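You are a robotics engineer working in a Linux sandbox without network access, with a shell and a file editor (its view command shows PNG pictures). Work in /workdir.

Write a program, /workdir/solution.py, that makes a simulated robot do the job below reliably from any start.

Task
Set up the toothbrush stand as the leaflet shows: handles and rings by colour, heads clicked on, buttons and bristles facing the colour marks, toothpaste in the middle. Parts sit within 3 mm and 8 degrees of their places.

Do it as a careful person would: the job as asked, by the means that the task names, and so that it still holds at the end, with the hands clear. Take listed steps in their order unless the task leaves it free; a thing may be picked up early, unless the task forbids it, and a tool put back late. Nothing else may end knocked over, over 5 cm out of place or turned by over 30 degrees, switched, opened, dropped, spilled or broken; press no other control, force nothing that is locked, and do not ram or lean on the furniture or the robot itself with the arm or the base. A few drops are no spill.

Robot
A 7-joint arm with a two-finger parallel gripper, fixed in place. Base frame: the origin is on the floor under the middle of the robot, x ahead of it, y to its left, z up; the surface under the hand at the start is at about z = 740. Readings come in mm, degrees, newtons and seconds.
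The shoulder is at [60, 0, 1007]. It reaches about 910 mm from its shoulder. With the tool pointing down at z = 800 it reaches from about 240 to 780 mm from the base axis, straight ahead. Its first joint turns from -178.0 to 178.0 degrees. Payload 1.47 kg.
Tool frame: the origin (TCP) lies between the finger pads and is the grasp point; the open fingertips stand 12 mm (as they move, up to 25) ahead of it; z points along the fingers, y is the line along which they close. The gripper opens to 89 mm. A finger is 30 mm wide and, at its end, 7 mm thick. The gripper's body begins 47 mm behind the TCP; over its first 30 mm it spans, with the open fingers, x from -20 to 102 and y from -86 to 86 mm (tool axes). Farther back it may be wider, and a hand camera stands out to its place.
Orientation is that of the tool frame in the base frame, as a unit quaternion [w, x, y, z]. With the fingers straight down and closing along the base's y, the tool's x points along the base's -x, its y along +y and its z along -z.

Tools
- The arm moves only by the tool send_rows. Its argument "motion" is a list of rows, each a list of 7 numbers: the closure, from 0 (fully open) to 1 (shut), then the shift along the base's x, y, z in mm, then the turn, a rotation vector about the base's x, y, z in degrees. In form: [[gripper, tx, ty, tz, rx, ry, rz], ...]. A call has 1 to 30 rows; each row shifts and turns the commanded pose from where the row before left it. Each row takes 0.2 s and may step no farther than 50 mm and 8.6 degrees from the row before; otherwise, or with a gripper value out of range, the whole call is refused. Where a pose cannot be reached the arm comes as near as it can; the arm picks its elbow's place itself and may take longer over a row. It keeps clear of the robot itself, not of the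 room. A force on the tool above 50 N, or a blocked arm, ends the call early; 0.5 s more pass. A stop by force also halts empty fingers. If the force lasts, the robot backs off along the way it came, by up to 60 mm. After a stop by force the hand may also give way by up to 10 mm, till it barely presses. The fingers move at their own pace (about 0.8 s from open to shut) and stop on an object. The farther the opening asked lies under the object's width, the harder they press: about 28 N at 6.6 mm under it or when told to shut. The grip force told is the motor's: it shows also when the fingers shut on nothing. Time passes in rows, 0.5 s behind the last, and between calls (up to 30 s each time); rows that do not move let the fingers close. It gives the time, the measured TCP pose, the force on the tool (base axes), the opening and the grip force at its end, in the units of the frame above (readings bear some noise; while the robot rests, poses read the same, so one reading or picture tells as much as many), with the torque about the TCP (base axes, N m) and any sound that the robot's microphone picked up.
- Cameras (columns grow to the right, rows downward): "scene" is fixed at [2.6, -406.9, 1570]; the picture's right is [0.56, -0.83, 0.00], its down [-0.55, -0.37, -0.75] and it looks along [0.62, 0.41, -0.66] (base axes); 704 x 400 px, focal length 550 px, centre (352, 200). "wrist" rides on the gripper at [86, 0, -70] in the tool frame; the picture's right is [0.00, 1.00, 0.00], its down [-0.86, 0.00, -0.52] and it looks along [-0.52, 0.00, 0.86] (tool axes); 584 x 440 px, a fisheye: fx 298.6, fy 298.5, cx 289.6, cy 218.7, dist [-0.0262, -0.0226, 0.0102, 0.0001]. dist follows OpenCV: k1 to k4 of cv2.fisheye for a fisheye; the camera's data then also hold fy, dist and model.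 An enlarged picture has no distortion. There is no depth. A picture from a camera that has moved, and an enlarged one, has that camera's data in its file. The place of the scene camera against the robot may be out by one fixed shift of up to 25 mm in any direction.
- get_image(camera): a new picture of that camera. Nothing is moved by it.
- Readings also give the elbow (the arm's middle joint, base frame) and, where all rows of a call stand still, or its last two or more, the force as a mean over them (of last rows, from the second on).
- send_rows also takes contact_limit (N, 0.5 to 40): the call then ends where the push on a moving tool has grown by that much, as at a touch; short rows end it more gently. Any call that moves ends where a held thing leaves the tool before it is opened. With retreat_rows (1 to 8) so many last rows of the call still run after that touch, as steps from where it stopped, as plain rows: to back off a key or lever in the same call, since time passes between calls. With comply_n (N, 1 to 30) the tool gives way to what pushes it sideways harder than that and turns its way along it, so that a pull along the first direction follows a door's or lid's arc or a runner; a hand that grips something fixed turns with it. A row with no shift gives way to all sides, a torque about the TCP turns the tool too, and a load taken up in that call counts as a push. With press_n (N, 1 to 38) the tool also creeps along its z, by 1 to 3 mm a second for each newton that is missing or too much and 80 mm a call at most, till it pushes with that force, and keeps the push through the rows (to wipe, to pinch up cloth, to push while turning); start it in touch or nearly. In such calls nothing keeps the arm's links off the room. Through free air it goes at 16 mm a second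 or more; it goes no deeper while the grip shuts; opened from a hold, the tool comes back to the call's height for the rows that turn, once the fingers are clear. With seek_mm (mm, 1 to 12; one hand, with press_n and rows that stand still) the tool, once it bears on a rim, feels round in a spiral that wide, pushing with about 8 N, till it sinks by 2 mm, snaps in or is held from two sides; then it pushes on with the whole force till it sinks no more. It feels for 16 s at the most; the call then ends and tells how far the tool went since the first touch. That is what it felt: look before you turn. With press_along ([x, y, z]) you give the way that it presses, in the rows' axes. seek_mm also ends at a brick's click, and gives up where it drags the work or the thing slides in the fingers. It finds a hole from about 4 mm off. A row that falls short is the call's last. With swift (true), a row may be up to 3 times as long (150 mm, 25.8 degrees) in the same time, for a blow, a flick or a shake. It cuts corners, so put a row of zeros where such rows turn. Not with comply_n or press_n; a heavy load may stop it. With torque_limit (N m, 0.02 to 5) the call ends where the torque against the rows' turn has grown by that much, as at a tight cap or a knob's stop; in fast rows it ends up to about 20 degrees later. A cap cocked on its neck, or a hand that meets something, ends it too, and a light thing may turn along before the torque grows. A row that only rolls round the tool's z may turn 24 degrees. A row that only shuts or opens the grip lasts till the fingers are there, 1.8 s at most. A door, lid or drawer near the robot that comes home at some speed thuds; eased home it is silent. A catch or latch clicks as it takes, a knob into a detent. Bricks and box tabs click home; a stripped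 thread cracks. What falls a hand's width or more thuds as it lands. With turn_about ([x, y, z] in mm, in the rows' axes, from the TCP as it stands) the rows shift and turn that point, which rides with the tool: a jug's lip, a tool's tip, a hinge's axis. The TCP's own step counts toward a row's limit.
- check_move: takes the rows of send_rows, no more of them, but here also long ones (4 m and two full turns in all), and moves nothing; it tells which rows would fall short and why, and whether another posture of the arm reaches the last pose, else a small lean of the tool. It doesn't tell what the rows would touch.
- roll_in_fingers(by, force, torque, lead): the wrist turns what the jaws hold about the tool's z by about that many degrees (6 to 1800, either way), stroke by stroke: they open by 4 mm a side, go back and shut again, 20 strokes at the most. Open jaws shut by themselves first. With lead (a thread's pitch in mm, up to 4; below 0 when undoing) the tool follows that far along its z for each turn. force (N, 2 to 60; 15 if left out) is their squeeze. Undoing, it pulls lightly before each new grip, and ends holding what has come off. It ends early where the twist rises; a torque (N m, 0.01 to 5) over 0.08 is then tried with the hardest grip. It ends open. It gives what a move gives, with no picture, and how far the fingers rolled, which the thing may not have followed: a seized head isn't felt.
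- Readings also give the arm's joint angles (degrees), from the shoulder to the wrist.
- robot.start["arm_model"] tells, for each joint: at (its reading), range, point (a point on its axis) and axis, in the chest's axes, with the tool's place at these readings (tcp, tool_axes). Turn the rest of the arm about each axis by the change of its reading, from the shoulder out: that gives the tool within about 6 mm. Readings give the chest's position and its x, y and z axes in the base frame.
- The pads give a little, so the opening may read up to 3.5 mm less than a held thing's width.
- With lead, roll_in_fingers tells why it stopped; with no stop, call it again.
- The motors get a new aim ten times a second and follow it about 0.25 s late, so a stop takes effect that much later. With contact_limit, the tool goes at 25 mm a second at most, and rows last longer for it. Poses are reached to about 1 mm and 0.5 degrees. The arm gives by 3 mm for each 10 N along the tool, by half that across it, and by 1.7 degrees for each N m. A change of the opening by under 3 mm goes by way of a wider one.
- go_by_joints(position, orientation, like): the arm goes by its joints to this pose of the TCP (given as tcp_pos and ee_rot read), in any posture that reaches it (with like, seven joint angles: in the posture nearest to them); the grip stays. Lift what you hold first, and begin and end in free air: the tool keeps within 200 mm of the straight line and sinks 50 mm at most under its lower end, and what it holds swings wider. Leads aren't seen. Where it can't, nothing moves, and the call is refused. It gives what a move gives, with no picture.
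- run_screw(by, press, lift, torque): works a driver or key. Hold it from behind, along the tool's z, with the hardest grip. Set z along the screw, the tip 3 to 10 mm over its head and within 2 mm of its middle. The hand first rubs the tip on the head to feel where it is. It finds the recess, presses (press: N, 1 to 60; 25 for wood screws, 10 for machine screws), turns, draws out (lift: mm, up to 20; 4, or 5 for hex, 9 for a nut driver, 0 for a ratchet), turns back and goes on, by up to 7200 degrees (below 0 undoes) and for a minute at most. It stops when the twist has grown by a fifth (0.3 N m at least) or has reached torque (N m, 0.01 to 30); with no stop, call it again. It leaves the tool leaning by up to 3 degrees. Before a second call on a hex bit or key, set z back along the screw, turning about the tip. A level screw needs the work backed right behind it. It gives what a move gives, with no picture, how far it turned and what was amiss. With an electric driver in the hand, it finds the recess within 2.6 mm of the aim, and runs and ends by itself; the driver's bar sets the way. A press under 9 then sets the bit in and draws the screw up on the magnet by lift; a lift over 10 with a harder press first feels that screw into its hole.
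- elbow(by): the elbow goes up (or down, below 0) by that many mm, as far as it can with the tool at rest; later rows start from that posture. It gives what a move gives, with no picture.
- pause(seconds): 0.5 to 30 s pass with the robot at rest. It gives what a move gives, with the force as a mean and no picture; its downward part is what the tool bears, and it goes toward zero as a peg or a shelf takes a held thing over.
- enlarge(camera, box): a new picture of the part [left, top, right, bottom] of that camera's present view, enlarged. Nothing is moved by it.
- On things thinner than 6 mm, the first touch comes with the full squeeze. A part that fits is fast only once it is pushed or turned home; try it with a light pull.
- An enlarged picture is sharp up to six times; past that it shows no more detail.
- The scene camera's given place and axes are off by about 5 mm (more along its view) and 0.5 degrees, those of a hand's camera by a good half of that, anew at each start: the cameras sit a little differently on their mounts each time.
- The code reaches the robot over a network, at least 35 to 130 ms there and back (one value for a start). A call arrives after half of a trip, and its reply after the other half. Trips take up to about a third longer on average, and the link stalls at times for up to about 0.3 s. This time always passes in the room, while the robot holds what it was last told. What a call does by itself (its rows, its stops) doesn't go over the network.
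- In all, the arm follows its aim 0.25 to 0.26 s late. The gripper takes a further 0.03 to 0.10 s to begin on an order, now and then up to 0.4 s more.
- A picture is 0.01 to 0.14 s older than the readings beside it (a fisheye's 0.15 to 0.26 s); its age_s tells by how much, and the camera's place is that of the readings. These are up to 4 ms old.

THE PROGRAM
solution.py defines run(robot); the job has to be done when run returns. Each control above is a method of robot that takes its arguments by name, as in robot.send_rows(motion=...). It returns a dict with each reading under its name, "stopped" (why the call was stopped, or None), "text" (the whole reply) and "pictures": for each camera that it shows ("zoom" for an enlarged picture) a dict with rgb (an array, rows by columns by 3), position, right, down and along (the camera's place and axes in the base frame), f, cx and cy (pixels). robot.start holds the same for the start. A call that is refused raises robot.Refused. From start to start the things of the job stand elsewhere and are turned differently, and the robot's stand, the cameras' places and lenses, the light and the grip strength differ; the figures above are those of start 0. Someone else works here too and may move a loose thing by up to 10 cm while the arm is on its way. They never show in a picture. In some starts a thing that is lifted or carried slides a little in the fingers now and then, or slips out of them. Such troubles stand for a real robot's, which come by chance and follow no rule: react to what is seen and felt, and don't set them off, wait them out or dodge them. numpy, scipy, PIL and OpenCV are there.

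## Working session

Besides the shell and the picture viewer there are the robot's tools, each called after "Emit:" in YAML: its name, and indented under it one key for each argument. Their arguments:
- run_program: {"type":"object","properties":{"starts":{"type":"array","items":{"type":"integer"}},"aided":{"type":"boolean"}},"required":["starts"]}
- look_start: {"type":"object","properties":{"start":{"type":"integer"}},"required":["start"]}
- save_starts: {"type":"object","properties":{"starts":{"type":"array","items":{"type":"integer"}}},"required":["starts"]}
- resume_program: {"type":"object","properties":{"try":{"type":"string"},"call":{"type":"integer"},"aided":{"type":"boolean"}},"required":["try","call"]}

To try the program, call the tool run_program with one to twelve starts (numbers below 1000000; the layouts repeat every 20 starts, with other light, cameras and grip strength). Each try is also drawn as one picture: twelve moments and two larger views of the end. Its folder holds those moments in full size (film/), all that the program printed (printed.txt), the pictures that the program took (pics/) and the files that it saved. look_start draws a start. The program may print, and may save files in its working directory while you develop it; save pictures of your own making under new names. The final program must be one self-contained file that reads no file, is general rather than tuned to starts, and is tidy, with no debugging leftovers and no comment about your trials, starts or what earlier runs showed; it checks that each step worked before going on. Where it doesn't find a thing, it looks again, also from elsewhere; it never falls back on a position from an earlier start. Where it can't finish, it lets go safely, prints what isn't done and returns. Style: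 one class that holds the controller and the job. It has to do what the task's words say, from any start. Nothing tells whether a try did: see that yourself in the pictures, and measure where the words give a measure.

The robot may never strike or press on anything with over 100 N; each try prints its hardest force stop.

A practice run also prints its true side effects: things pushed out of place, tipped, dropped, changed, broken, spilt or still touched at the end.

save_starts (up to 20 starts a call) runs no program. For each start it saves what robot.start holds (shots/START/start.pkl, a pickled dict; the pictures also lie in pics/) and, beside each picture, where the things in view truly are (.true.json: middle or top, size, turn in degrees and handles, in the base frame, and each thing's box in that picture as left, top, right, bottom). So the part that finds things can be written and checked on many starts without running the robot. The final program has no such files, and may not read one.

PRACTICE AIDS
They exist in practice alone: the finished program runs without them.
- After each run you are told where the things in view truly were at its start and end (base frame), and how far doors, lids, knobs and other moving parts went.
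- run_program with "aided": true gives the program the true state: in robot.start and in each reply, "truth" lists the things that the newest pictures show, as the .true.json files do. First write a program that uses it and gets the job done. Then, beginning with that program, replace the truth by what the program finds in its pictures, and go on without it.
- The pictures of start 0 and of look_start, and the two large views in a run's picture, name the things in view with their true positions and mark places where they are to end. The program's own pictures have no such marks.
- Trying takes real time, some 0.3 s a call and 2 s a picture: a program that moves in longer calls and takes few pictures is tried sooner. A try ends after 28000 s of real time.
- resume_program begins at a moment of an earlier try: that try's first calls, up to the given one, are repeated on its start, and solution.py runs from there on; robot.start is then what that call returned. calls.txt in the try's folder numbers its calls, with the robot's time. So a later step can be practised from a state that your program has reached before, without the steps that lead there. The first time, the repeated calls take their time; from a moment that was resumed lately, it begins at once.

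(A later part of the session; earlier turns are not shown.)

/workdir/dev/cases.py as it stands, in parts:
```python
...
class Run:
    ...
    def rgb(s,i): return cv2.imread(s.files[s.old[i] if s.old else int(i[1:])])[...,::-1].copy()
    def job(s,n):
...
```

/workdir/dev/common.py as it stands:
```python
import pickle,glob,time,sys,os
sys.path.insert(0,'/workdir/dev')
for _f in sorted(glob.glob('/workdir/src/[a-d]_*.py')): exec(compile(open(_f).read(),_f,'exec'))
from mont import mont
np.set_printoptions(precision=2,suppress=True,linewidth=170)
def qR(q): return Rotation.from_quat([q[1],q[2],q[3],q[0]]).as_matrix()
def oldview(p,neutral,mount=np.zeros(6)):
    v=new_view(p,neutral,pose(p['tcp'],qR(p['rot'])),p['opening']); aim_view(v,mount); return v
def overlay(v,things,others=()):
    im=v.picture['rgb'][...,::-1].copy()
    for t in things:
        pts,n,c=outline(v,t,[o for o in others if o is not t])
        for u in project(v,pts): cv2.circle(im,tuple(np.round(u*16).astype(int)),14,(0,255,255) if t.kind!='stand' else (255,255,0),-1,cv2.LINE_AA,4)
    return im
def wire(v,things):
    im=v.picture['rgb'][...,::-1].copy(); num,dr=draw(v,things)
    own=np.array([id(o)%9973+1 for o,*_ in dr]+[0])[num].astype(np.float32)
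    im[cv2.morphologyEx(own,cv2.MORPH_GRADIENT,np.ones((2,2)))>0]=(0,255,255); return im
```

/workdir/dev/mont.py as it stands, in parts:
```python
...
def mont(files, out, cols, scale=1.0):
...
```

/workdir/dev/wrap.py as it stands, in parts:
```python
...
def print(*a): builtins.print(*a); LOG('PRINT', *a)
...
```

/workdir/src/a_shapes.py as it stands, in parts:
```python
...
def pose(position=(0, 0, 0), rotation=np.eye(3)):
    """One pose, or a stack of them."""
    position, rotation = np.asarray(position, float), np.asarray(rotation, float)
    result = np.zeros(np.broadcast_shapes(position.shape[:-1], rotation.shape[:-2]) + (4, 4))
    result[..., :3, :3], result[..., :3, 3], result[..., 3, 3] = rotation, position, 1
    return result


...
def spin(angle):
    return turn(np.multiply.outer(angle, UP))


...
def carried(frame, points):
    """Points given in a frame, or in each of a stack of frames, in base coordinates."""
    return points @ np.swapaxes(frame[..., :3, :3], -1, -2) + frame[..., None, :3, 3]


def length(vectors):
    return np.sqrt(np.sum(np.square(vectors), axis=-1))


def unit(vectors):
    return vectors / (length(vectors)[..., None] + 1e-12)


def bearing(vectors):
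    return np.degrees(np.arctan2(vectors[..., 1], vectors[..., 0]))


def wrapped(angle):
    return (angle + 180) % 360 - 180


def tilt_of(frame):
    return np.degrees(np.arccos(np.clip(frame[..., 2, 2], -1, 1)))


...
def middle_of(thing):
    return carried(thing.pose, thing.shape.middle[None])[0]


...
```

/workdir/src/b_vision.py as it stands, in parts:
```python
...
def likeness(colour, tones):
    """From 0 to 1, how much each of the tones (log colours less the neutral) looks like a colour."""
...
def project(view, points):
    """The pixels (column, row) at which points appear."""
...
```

View /workdir/view/a.png

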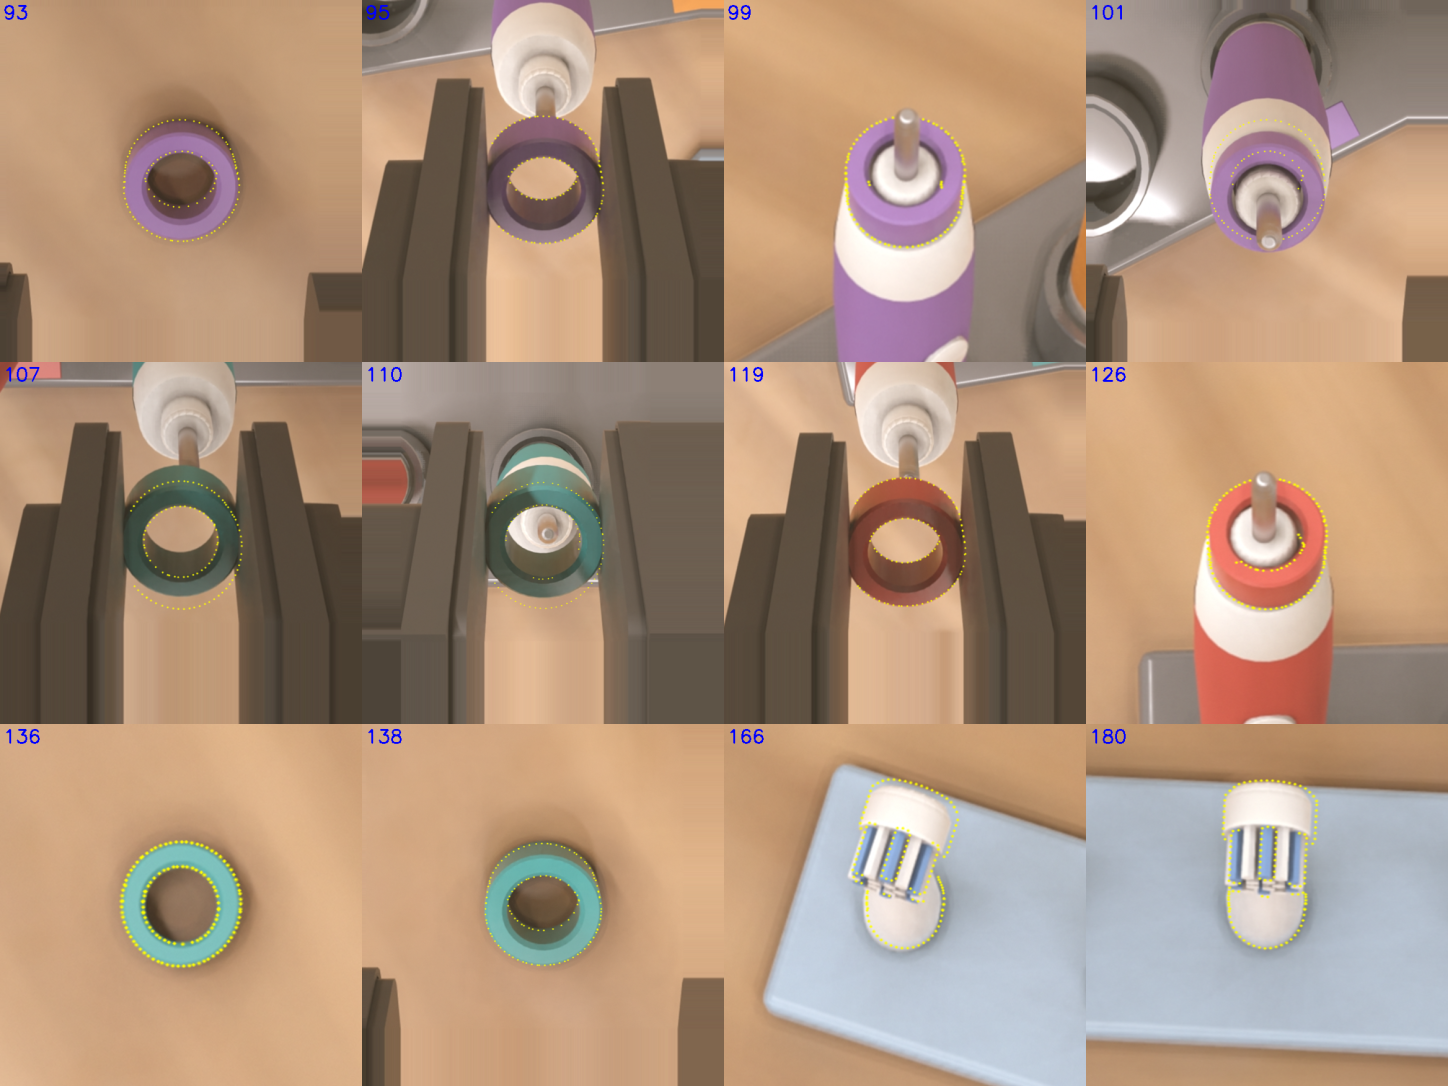

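```bash
cd /workdir; L=runs/013_start0/log.txt; p(){ n=$(grep -n "$1" $L | head -${4:-1} | tail -1 | cut -d: -f1); sed -n "$((n-$2)),$((n+$3))p" $L | cut -c1-190; echo ------; }; p 'teal handle slipped' 7 3; p '^M107' 0 24; p '^M138' 0 6;  p 'fell short' 8 8
```

```text
   .181 send_rows2 t336 r298  [571.7, 414.7, 866.5] F [0.2, 0.9, -0.9] op 40.5 q [ 42  35   1  89 -21  47  67] 
   .182 send_rows2 t337 r298  [570.4, 414.0, 869.0] F [0.2, -0.9, 0.0] op 40.5 q [ 42  35   2  89 -21  48  66] 
   .183 send_rows2 t338 r299  [571.2, 414.4, 868.5] F [0.7, 0.8, 0.0] op 40.5 q [ 42  35   2  88 -21  48  66] 
   .184 send_rows1 t339 r300  [571.1, 414.2, 868.1] F [0.5, -0.5, -0.4] op 22.4 q [ 42  35   1  89 -21  47  66] 
   .185 send_rows3 t340 r300  [571.3, 414.5, 881.0] F [-0.2, 0.3, -0.9] op 22.4 q [ 42  34   2  88 -21  49  66] 
   .186 send_rows10 t345 r304  [593.1, 328.9, 956.3] F [0.5, 1.0, 0.1] op 0.0 q [24 23 10 92 -8 55 16] stopped in row 10: the held thing left the tool; the commanded pose is now the measured
   .187 pause0 t347 r306  [592.0, 331.2, 956.5] F [0.5, -0.4, -0.1] op 0.0 q [24 23 10 92 -8 55 16] 
PRINT Setback: the teal handle slipped out of the fingers.
   .188 send_rows1 t348 r306  [592.0, 331.2, 956.5] F [0.5, -0.6, -0.3] op 10.0 q [24 23 10 92 -8 55 16] 
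   .189 send_rows6 t350 r307  [583.8, 328.8, 1005.1] F [0.1, -0.2, 0.3] op 10.0 q [24 20 10 88 -7 62 16] 
   .190 send_rows11 t353 r308  [592.8, 419.2, 972.4] F [-0.1, 0.4, -0.3] op 10.0 q [ 41  20  -1 105 -46  22  63] 
------
M107 teal ring held P104 f1301 ok q 0.36 0.33 moved [-3.5 -4.   0. ] [-20.   10.9  -0.1]  err [-3.1 -2.4 -3.4] yaw 0 tilt 22/2
M108 teal handle on stand P104 f1301 ok q 0.91 0.44 moved [-0.   0.9  0.1] [-0.2  0.2  0. ] faced err [-0.9  1.1  0.3] yaw -4 tilt 0/0
   .401 send_rows29 t681 r634 8 [603.1, 212.9, 963.4] F [-1.5, 0.8, 0.1] op 18.8 q [ 20   8  -5 118  50  36 -83] 
   .402 send_rows2 t682 r635  [603.9, 213.6, 963.2] F [0.3, 0.4, 0.6] op 18.8 q [ 20   8  -5 118  50  36 -83] 
   .403 send_rows2 t683 r636  [603.8, 213.6, 963.2] F [0.0, -0.7, 0.6] op 18.8 q [ 20   8  -5 118  50  36 -83] 
   .404 send_rows2 t684 r637  [604.0, 213.7, 964.5] F [-0.2, 1.0, 0.6] op 18.8 q [ 20   8  -5 118  50  36 -83] 
   .405 send_rows2 t685 r638  [605.1, 212.6, 964.4] F [-1.0, -0.4, 0.7] op 18.8 q [ 20   8  -5 118  50  36 -83] 
   .406 send_rows2 t686 r639  [604.2, 213.4, 964.3] F [0.0, 0.0, 0.5] op 18.8 q [ 20   8  -5 118  50  36 -83] 
   .407 send_rows2 t687 r640  [605.4, 213.9, 963.3] F [-0.6, -0.1, -0.1] op 18.8 q [ 20   8  -5 118  51  36 -83] 
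   .408 send_rows19 t691 r644 4 [606.7, 213.7, 939.3] F [-0.3, -0.6, -0.8] op 18.8 q [ 19  10  -4 118  54  34 -87] stopped in row 15: the force on the tool changed by as much as was asked; t
   .409 send_rows9 t693 r646  [604.4, 214.7, 971.3] F [0.4, 0.4, 0.2] op 18.8 q [ 20   8  -5 117  49  38 -82] 
M110 teal ring held P105 f1818 ok q 0.40 0.25 moved [-0.5 -0.7 -1.6] [-3.1  1.4  0. ]  err [-2.7 -1.  -6.4] yaw 0 tilt 3/20
M111 teal handle on stand P105 f1818 FAIL q 0.56 0.19 moved [0. 0. 0.] [0. 0. 0.] faced err [-0.9  1.1  0.3] yaw -4 tilt 0/0
PRINT Setback: the teal handle isn't where it was.
   .411 send_rows16 t698 r655  [537.0, -7.8, 783.2] F [0.3, -0.5, 0.1] op 18.8 q [   2   20  -16  131   75   46 -136] 
M113 teal ring held P106 f1826 ok q 0.41 0.25 moved [ 0.2 -1.2 -8.7] [-6.1  2.9  0. ]  err [ -2.   -2.1 -15.8] yaw 0 tilt 7/23
   .413 send_rows10 t701 r659 8 [534.0, -10.6, 782.5] F [0.1, -0.7, 0.5] op 18.8 q [  -2   22  -16  131   80   53 -142] 
   .414 send_rows2 t702 r661  [533.6, -11.3, 783.3] F [-0.3, 0.1, -0.3] op 18.8 q [  -2   22  -16  131   80   53 -143] 
   .415 send_rows2 t704 r662  [534.1, -9.7, 782.5] F [-0.1, 1.2, 0.3] op 18.8 q [  -2   22  -16  131   80   53 -143] 
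   .416 send_rows2 t704 r663  [534.3, -10.3, 782.4] F [-0.1, 0.1, 0.2] op 18.8 q [  -2   22  -16  131   81   53 -143] 
   .417 send_rows2 t706 r664  [535.6, -9.9, 781.4] F [-0.6, 0.2, 0.0] op 18.8 q [  -2   22  -16  131   81   53 -143] 
   .418 send_rows2 t707 r665  [535.6, -10.1, 782.4] F [0.6, -0.4, 0.6] op 18.8 q [  -2   22  -16  131   80   53 -143] 
   .419 send_rows2 t708 r666  [535.6, -10.1, 782.3] F [0.8, -0.5, -0.2] op 18.8 q [  -2   22  -16  131   80   53 -143] 
   .420 send_rows6 t710 r668 4 [535.0, -10.4, 772.1] F [0.5, 0.9, -0.1] op 18.8 q [  -3   24  -15  130   82   53 -145] 
   .421 send_rows1 t711 r668  [534.8, -10.2, 772.0] F [-0.5, 0.2, 0.8] op 30.5 q [  -3   24  -15  131   82   53 -145] 
------
M138 teal ring  P148 f1823 ok q 0.57 0.67 moved [-1.1 -2.5  0. ] [0. 0. 0.]  err [-1.6 -0.8 -5.7] yaw 0 tilt 0/0
   .519 send_rows1 t846 r812  [538.2, -8.2, 809.5] F [0.1, 0.4, 0.6] op 34.3 q [  2  13  -7 131  29  33 -89] 
   .520 send_rows10 t849 r813 5 [543.1, 0.0, 767.6] F [0.1, 0.2, -0.5] op 34.3 q [  4  20  -7 130  36  28 -94] stopped in row 10: the force on the tool changed by as much as was asked; the c
PRINT Setback: the fingers met something on their way to the teal ring.
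   .521 send_rows6 t851 r814  [536.0, -11.2, 814.9] F [-0.2, -0.1, 0.6] op 34.3 q [  5  12 -10 131  30  34 -89] 
S139 orange ring 0.39 [454.7  88.6 739.7] err [-0.3  0.6  0.2] yaw 0 tilt 0/0
   .524 send_rows14 t856 r819  [454.2, 15.7, 1013.2] F [-0.4, 0.2, 0.0] op 34.3 q [   7  -15  -13  126   14   71 -100] 
------
   .1400 send_rows8 t2202 r2173  [549.1, 246.3, 934.3] F [-0.7, 0.1, -1.2] op 23.4 q [ 16   7   8 119  14  40 -43] 
   .1401 send_rows8 t2205 r2177  [550.9, 245.2, 930.3] F [0.0, -0.3, -0.1] op 23.4 q [ 15   8   8 118  15  41 -48] 
M395 red handle held P531 f590 FAIL q 0.52 0.06 moved [0. 0. 0.] [0. 0. 0.] faced err [-0.6 -0.9  1.8] yaw 3 tilt 0/1
M396 red handle held P531 f590 ok q 0.30 0.25 moved [ 4.5  9.7 10.3] [10.1 -5.4 -1.1] faced err [-4.1 -5.7 10.3] yaw 1 tilt 11/1
   .1403 send_rows15 t2209 r2184 8 [558.2, 259.0, 919.7] F [-0.2, 1.5, -0.6] op 23.4 q [ 19  16   7 107   3  52 -38] stopped in row 15: the force on the tool changed by as much as was asked;
   .1404 send_rows2 t2210 r2185  [557.1, 258.5, 919.7] F [0.4, 0.5, 4.2] op 23.4 q [ 19  15   7 108   3  51 -38] 
   .1405 send_rows2 t2212 r2186  [558.2, 259.0, 919.5] F [-0.8, 2.4, 7.6] op 23.4 q [ 19  16   7 106   3  52 -38] 
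   .1406 send_rows2 t2213 r2188  [558.6, 259.5, 919.4] F [-1.1, 3.7, 9.9] op 23.4 q [ 19  16   7 106   3  52 -38] 
PRINT Setback: the arm fell short of its aim.
   .1407 send_rows16 t2219 r2197  [432.7, 378.1, 869.8] F [-0.6, 2.8, 11.3] op 22.2 q [ 31  15  14 118  -2  42 -15] 
M398 red handle held P532 f483 FAIL q 0.27 -0.20 moved [0. 0. 0.] [0. 0. 0.] faced err [ 0.2  2.1 13. ] yaw -11 tilt 0/21
M399 red handle held P532 f483 FAIL q 0.31 -0.08 moved [0. 0. 0.] [0. 0. 0.] faced err [ 0.2  2.1 13. ] yaw -11 tilt 0/21
   .1409 send_rows3 t2221 r2202 8 [435.6, 381.4, 867.8] F [1.4, 5.4, 18.7] op 22.2 q [ 31  15  14 118  -2  41 -15] 
PRINT Setback: the arm fell short of its aim.
   .1410 send_rows4 t2223 r2204  [429.4, 366.0, 857.2] F [0.3, 0.9, 1.5] op 22.2 q [ 31  15  14 120  -3  41 -14] 
PRINT Setback: the arm fell short of its aim.
   .1411 send_rows5 t2226 r2209  [432.9, 374.3, 869.9] F [0.6, 0.1, -1.0] op 22.2 q [ 31  14  14 119  -2  41 -15] 
------
```

```bash
cd /workdir; cat > /tmp/v.py <<'E'
exec(open('/workdir/dev/cases.py').read())
R=Run('013_start0'); last={}
for n,c in enumerate(R.C):
    for x in c['views'][-1]['truth'] or []:
        if x['name'] in('teal ring','red ring'):
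            s=(tuple(np.round(x['centre'])),x['tilt'])
            if last.get(x['name'])!=s: print(n,c['views'][-1]['id'],{k:v for k,v in x.items() if k!='box'}); last[x['name']]=s
E
python /tmp/v.py | cut -c1-220; L=runs/013_start0/log.txt; p(){ n=$(grep -n "$1" $L | head -${4:-1} | tail -1 | cut -d: -f1); sed -n "$((n-$2)),$((n+$3))p" $L | cut -c1-190; echo ------; }; p '^M105' 0 9; grep -B1 'met something' $L | cut -c1-120 | grep send
```

```text
0 P12 {'name': 'red ring', 'centre': [538.0, -133.0, 744.0], 'size': [20.0, 20.0, 9.0], 'yaw': 160.0, 'tilt': 0, 'foot_top_z': [740.0, 749.0]}
0 P12 {'name': 'teal ring', 'centre': [565.0, 38.0, 744.0], 'size': [20.0, 20.0, 9.0], 'yaw': 109.0, 'tilt': 0, 'foot_top_z': [740.0, 749.0]}
106 P104 {'name': 'teal ring', 'centre': [606.0, 219.0, 949.0], 'size': [20.0, 20.0, 9.0], 'yaw': 107.0, 'tilt': 2, 'foot_top_z': [944.0, 954.0]}
109 P105 {'name': 'teal ring', 'centre': [609.0, 222.0, 951.0], 'size': [20.0, 20.0, 9.0], 'yaw': 109.0, 'tilt': 20, 'foot_top_z': [942.0, 960.0]}
112 P106 {'name': 'teal ring', 'centre': [542.0, 1.0, 764.0], 'size': [20.0, 20.0, 9.0], 'yaw': 109.0, 'tilt': 23, 'foot_top_z': [754.0, 773.0]}
114 P107 {'name': 'teal ring', 'centre': [544.0, 2.0, 744.0], 'size': [20.0, 20.0, 9.0], 'yaw': 103.0, 'tilt': 0, 'foot_top_z': [740.0, 749.0]}
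118 P110 {'name': 'red ring', 'centre': [551.0, 247.0, 948.0], 'size': [20.0, 20.0, 9.0], 'yaw': 157.0, 'tilt': 1, 'foot_top_z': [943.0, 953.0]}
121 P111 {'name': 'red ring', 'centre': [553.0, 249.0, 949.0], 'size': [20.0, 20.0, 9.0], 'yaw': 158.0, 'tilt': 1, 'foot_top_z': [944.0, 954.0]}
124 P112 {'name': 'red ring', 'centre': [554.0, 248.0, 906.0], 'size': [20.0, 20.0, 9.0], 'yaw': 156.0, 'tilt': 0, 'foot_top_z': [902.0, 911.0]}
380 P523 {'name': 'red ring', 'centre': [552.0, 251.0, 945.0], 'size': [20.0, 20.0, 9.0], 'yaw': 158.0, 'tilt': 1, 'foot_top_z': [940.0, 950.0]}
383 P524 {'name': 'red ring', 'centre': [553.0, 249.0, 906.0], 'size': [20.0, 20.0, 9.0], 'yaw': 158.0, 'tilt': 0, 'foot_top_z': [902.0, 911.0]}
387 P527 {'name': 'red ring', 'centre': [552.0, 248.0, 947.0], 'size': [20.0, 20.0, 9.0], 'yaw': 148.0, 'tilt': 1, 'foot_top_z': [942.0, 952.0]}
390 P528 {'name': 'red ring', 'centre': [554.0, 249.0, 906.0], 'size': [20.0, 20.0, 9.0], 'yaw': 146.0, 'tilt': 0, 'foot_top_z': [902.0, 911.0]}
394 P531 {'name': 'red ring', 'centre': [551.0, 250.0, 945.0], 'size': [20.0, 20.0, 9.0], 'yaw': 150.0, 'tilt': 1, 'foot_top_z': [940.0, 949.0]}
397 P532 {'name': 'red ring', 'centre': [437.0, 388.0, 879.0], 'size': [20.0, 20.0, 9.0], 'yaw': 136.0, 'tilt': 21, 'foot_top_z': [870.0, 887.0]}
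400 P533 {'name': 'red ring', 'centre': [442.0, 391.0, 875.0], 'size': [20.0, 20.0, 9.0], 'yaw': 136.0, 'tilt': 36, 'foot_top_z': [864.0, 886.0]}
403 P534 {'name': 'red ring', 'centre': [1062.0, 2371.0, 10.0], 'size': [20.0, 20.0, 9.0], 'yaw': 84.0, 'tilt': 90, 'foot_top_z': [-3.0, 23.0]}
405 P536 {'name': 'red ring', 'centre': [1069.0, 2431.0, 9.0], 'size': [20.0, 20.0, 9.0], 'yaw': 84.0, 'tilt': 90, 'foot_top_z': [-3.0, 21.0]}
M105 teal ring  P103 f1826 ok q 0.39 0.62 moved [ 0.1 -0.1 -0.1] [ 0. -0.  0.]  err [-1.2  0.8  0.1] yaw 0 tilt 0/0
   .391 send_rows1 t660 r612  [558.1, 29.4, 814.2] F [0.6, -0.6, -0.1] op 34.4 q [ 18  16 -18 127  33  34 -87] 
   .392 send_rows10 t663 r614 5 [563.2, 39.2, 771.1] F [-0.3, -0.4, 0.0] op 34.4 q [ 16  23 -14 126  39  29 -91] 
   .393 send_rows2 t664 r614  [562.8, 39.4, 769.7] F [0.1, 0.4, 1.0] op 34.4 q [ 16  23 -14 126  40  29 -91] 
   .394 send_rows2 t665 r615  [564.4, 39.4, 769.8] F [-0.1, 0.1, -0.3] op 34.4 q [ 16  23 -14 125  39  30 -91] 
   .395 send_rows2 t666 r616  [563.6, 38.8, 768.5] F [0.1, -0.2, -1.1] op 34.4 q [ 16  23 -14 125  39  30 -91] 
   .396 send_rows2 t667 r616  [563.7, 38.8, 768.6] F [-0.2, 0.5, -0.6] op 34.4 q [ 16  23 -14 126  40  29 -91] 
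   .397 send_rows1 t668 r618  [562.7, 38.2, 769.2] F [-0.4, 0.5, -0.3] op 19.4 q [ 16  23 -14 126  40  29 -91] 
   .398 send_rows3 t670 r620  [563.0, 39.1, 782.3] F [0.8, -0.8, 0.5] op 19.4 q [ 16  21 -15 126  38  30 -90] 
   .399 send_rows15 t674 r625  [605.4, 218.9, 971.4] F [-0.7, -0.1, -0.4] op 18.8 q [ 27  14 -10 102  16  53 -52] 
------
   .520 send_rows10 t849 r813 5 [543.1, 0.0, 767.6] F [0.1, 0.2, -0.5] op 34.3 q [  4  20  -7 130  36  28 -94] stopped i
   .588 send_rows10 t939 r911 5 [541.2, 0.1, 767.6] F [-0.2, 1.2, 0.3] op 34.2 q [  7  20 -10 130  38  28 -95] stopped i
   .653 send_rows10 t1027 r1008 5 [542.5, -0.5, 767.6] F [-0.8, -0.3, 0.3] op 34.0 q [ 16  21 -19 129  43  30 -99] stopp
   .1069 send_rows9 t1715 r1675 5 [541.2, 1.2, 767.6] F [-0.6, -0.6, 0.6] op 33.9 q [ 17  21 -20 130  44  30 -99] stoppe
   .1143 send_rows9 t1820 r1786 5 [541.5, -1.6, 767.8] F [0.3, 1.0, 0.3] op 33.9 q [ 15  21 -17 130  43  30 -99] stopped
   .1214 send_rows9 t1919 r1891 5 [540.4, 1.2, 767.5] F [-0.4, -0.1, 0.0] op 33.9 q [  8  20 -10 130  37  28 -95] stoppe
   .1282 send_rows9 t2013 r2000 5 [542.4, -1.3, 767.8] F [-1.0, 0.2, 0.0] op 33.9 q [ 13  21 -15 130  41  30 -98] stoppe
   .1590 send_rows9 t2520 r2495 5 [541.2, -0.9, 767.9] F [-0.5, 1.2, 0.8] op 33.8 q [  3  20  -6 131  36  27 -94] stoppe
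   .1706 send_rows9 t2679 r2687 5 [543.1, 0.6, 767.9] F [0.1, 0.5, 0.8] op 33.8 q [  24   22  -27  129   47   32 -101] s
   .1815 send_rows9 t2823 r2873 5 [540.0, 0.6, 767.8] F [-0.6, 1.0, 1.9] op 33.8 q [ 13  20 -16 130  41  29 -98] stopped
   .1923 send_rows10 t2967 r3119 5 [542.8, -1.9, 767.9] F [0.7, 1.5, -0.2] op 33.8 q [ 10  20 -13 130  40  29 -97] stopp
```

```bash
cd /workdir; cat > /tmp/b.py <<'E'
exec(open('/workdir/dev/cases.py').read())
from scipy.optimize import minimize
data=[]
for d in ('013_start0','013_start25'):
    R=Run(d); k=0
    for n,c in enumerate(R.C):
        if c['what']!='measure' or not c['ok'] or c['held']: continue
        st=c['things'][c['thing']]
        if st['kind']!='handle' or c['views'][-1]['f']>1500 or c['views'][-1]['opening']<45 and k>8 and n%3: continue
        j,t,V,c=R.job(n); t.pose=c['result']; v=V[-1]
        T=[x for x in v.picture['truth'] if x['name']=='%s toothbrush handle'%t.colour]
        if not T or tilt_of(t.pose)>1 or abs(middle_of(t)[2]-T[0]['centre'][2])>1: continue
        P=t.pose@pose(rotation=spin(wrapped(T[0]['yaw']-bearing(t.pose[:3,0]))))
        b=carried(P,np.array([[0,-14,90.]]))[0]; s=unit(v.origin-b)
        if s@-P[:3,1]<.15 or s[2]>.88: continue
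        u=project(v,b); h=int(13*v.picture['f']/length(b-v.origin)); x0,y0=(u-h).astype(int)
        if min(x0,y0)<0 or max(x0,y0)+2*h>583: continue
        tn=v.tones[y0:y0+2*h,x0:x0+2*h]; rgb=v.picture['rgb'][y0:y0+2*h,x0:x0+2*h].astype(np.float32)
        ch={'red':1,'orange':2,'teal':0,'purple':1}[t.colour]; g=rgb[...,ch]
        body=np.median(g[likeness(t.colour,tn)>.8]); wh=np.median(g[h-3:h+3,h-3:h+3])
        m=((g>(body+wh)/2)&(likeness('wood',tn)<.9)).astype(np.uint8)
        _,lab=cv2.connectedComponents(cv2.morphologyEx(m,cv2.MORPH_OPEN,np.ones((3,3)))); m=lab==lab[h,h]
        if lab[h,h]==0 or m.mean()>.3: continue
        data.append((v,P,x0,y0,m,rgb)); k+=1
        if k>17: break
print(len(data))
th,ph=np.meshgrid(np.radians(np.arange(0,360,7.5)),np.radians(np.arange(0,90.1,1.5)))
S=np.c_[(np.cos(th)*np.cos(ph)).ravel(),-np.sin(ph).ravel(),(np.sin(th)*np.cos(ph)).ravel()]
def pts(p):
    q=S*p[:3]+[0,-p[3],p[4]]; return q[np.hypot(q[:,0],q[:,1])>13.5]
def masks(p):
    q=pts(p); out=[]
    for v,P,x0,y0,m,_ in data:
        im=np.zeros(m.shape,np.uint8); u=project(v,carried(P,q))-[x0,y0]
        cv2.fillConvexPoly(im,np.round(cv2.convexHull(u.astype(np.float32))*16).astype(np.int32),255,cv2.LINE_AA,4)
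        out.append(cv2.erode(im,np.ones((2,2)))/510+im/510)
    return out
def cost(p): return np.mean([np.abs(a-d[4]).sum()/d[4].sum() for a,d in zip(masks(p),data)]) if len(pts(p))>10 else 9
for p0 in ([5.5,2.5,8,12.7,90],[5,2,7.5,13.2,90]):
    r=minimize(cost,p0,method='Nelder-Mead',options=dict(initial_simplex=np.r_[[p0],p0+np.eye(5)*.5],maxfev=350)); print(r.x,r.fun)
ims=[]
for a,d in zip(masks(r.x),data):
    im=cv2.resize(d[5].astype(np.uint8)[...,::-1],(160,160),interpolation=cv2.INTER_CUBIC); e=cv2.resize(a,(160,160))>.5
    im[cv2.morphologyEx(e.astype(np.uint8),cv2.MORPH_GRADIENT,np.ones((2,2)))>0]=(255,0,0); ims.append(im)
mont(ims,'/workdir/view/a.png',9)
E
export OMP_NUM_THREADS=1 OPENBLAS_NUM_THREADS=1; python /tmp/b.py
```

```text
24
[ 5.46  1.73  8.55 13.22 91.74] 0.05815800121413708
[ 5.46  1.22  8.63 13.27 91.72] 0.05831022687846169
```

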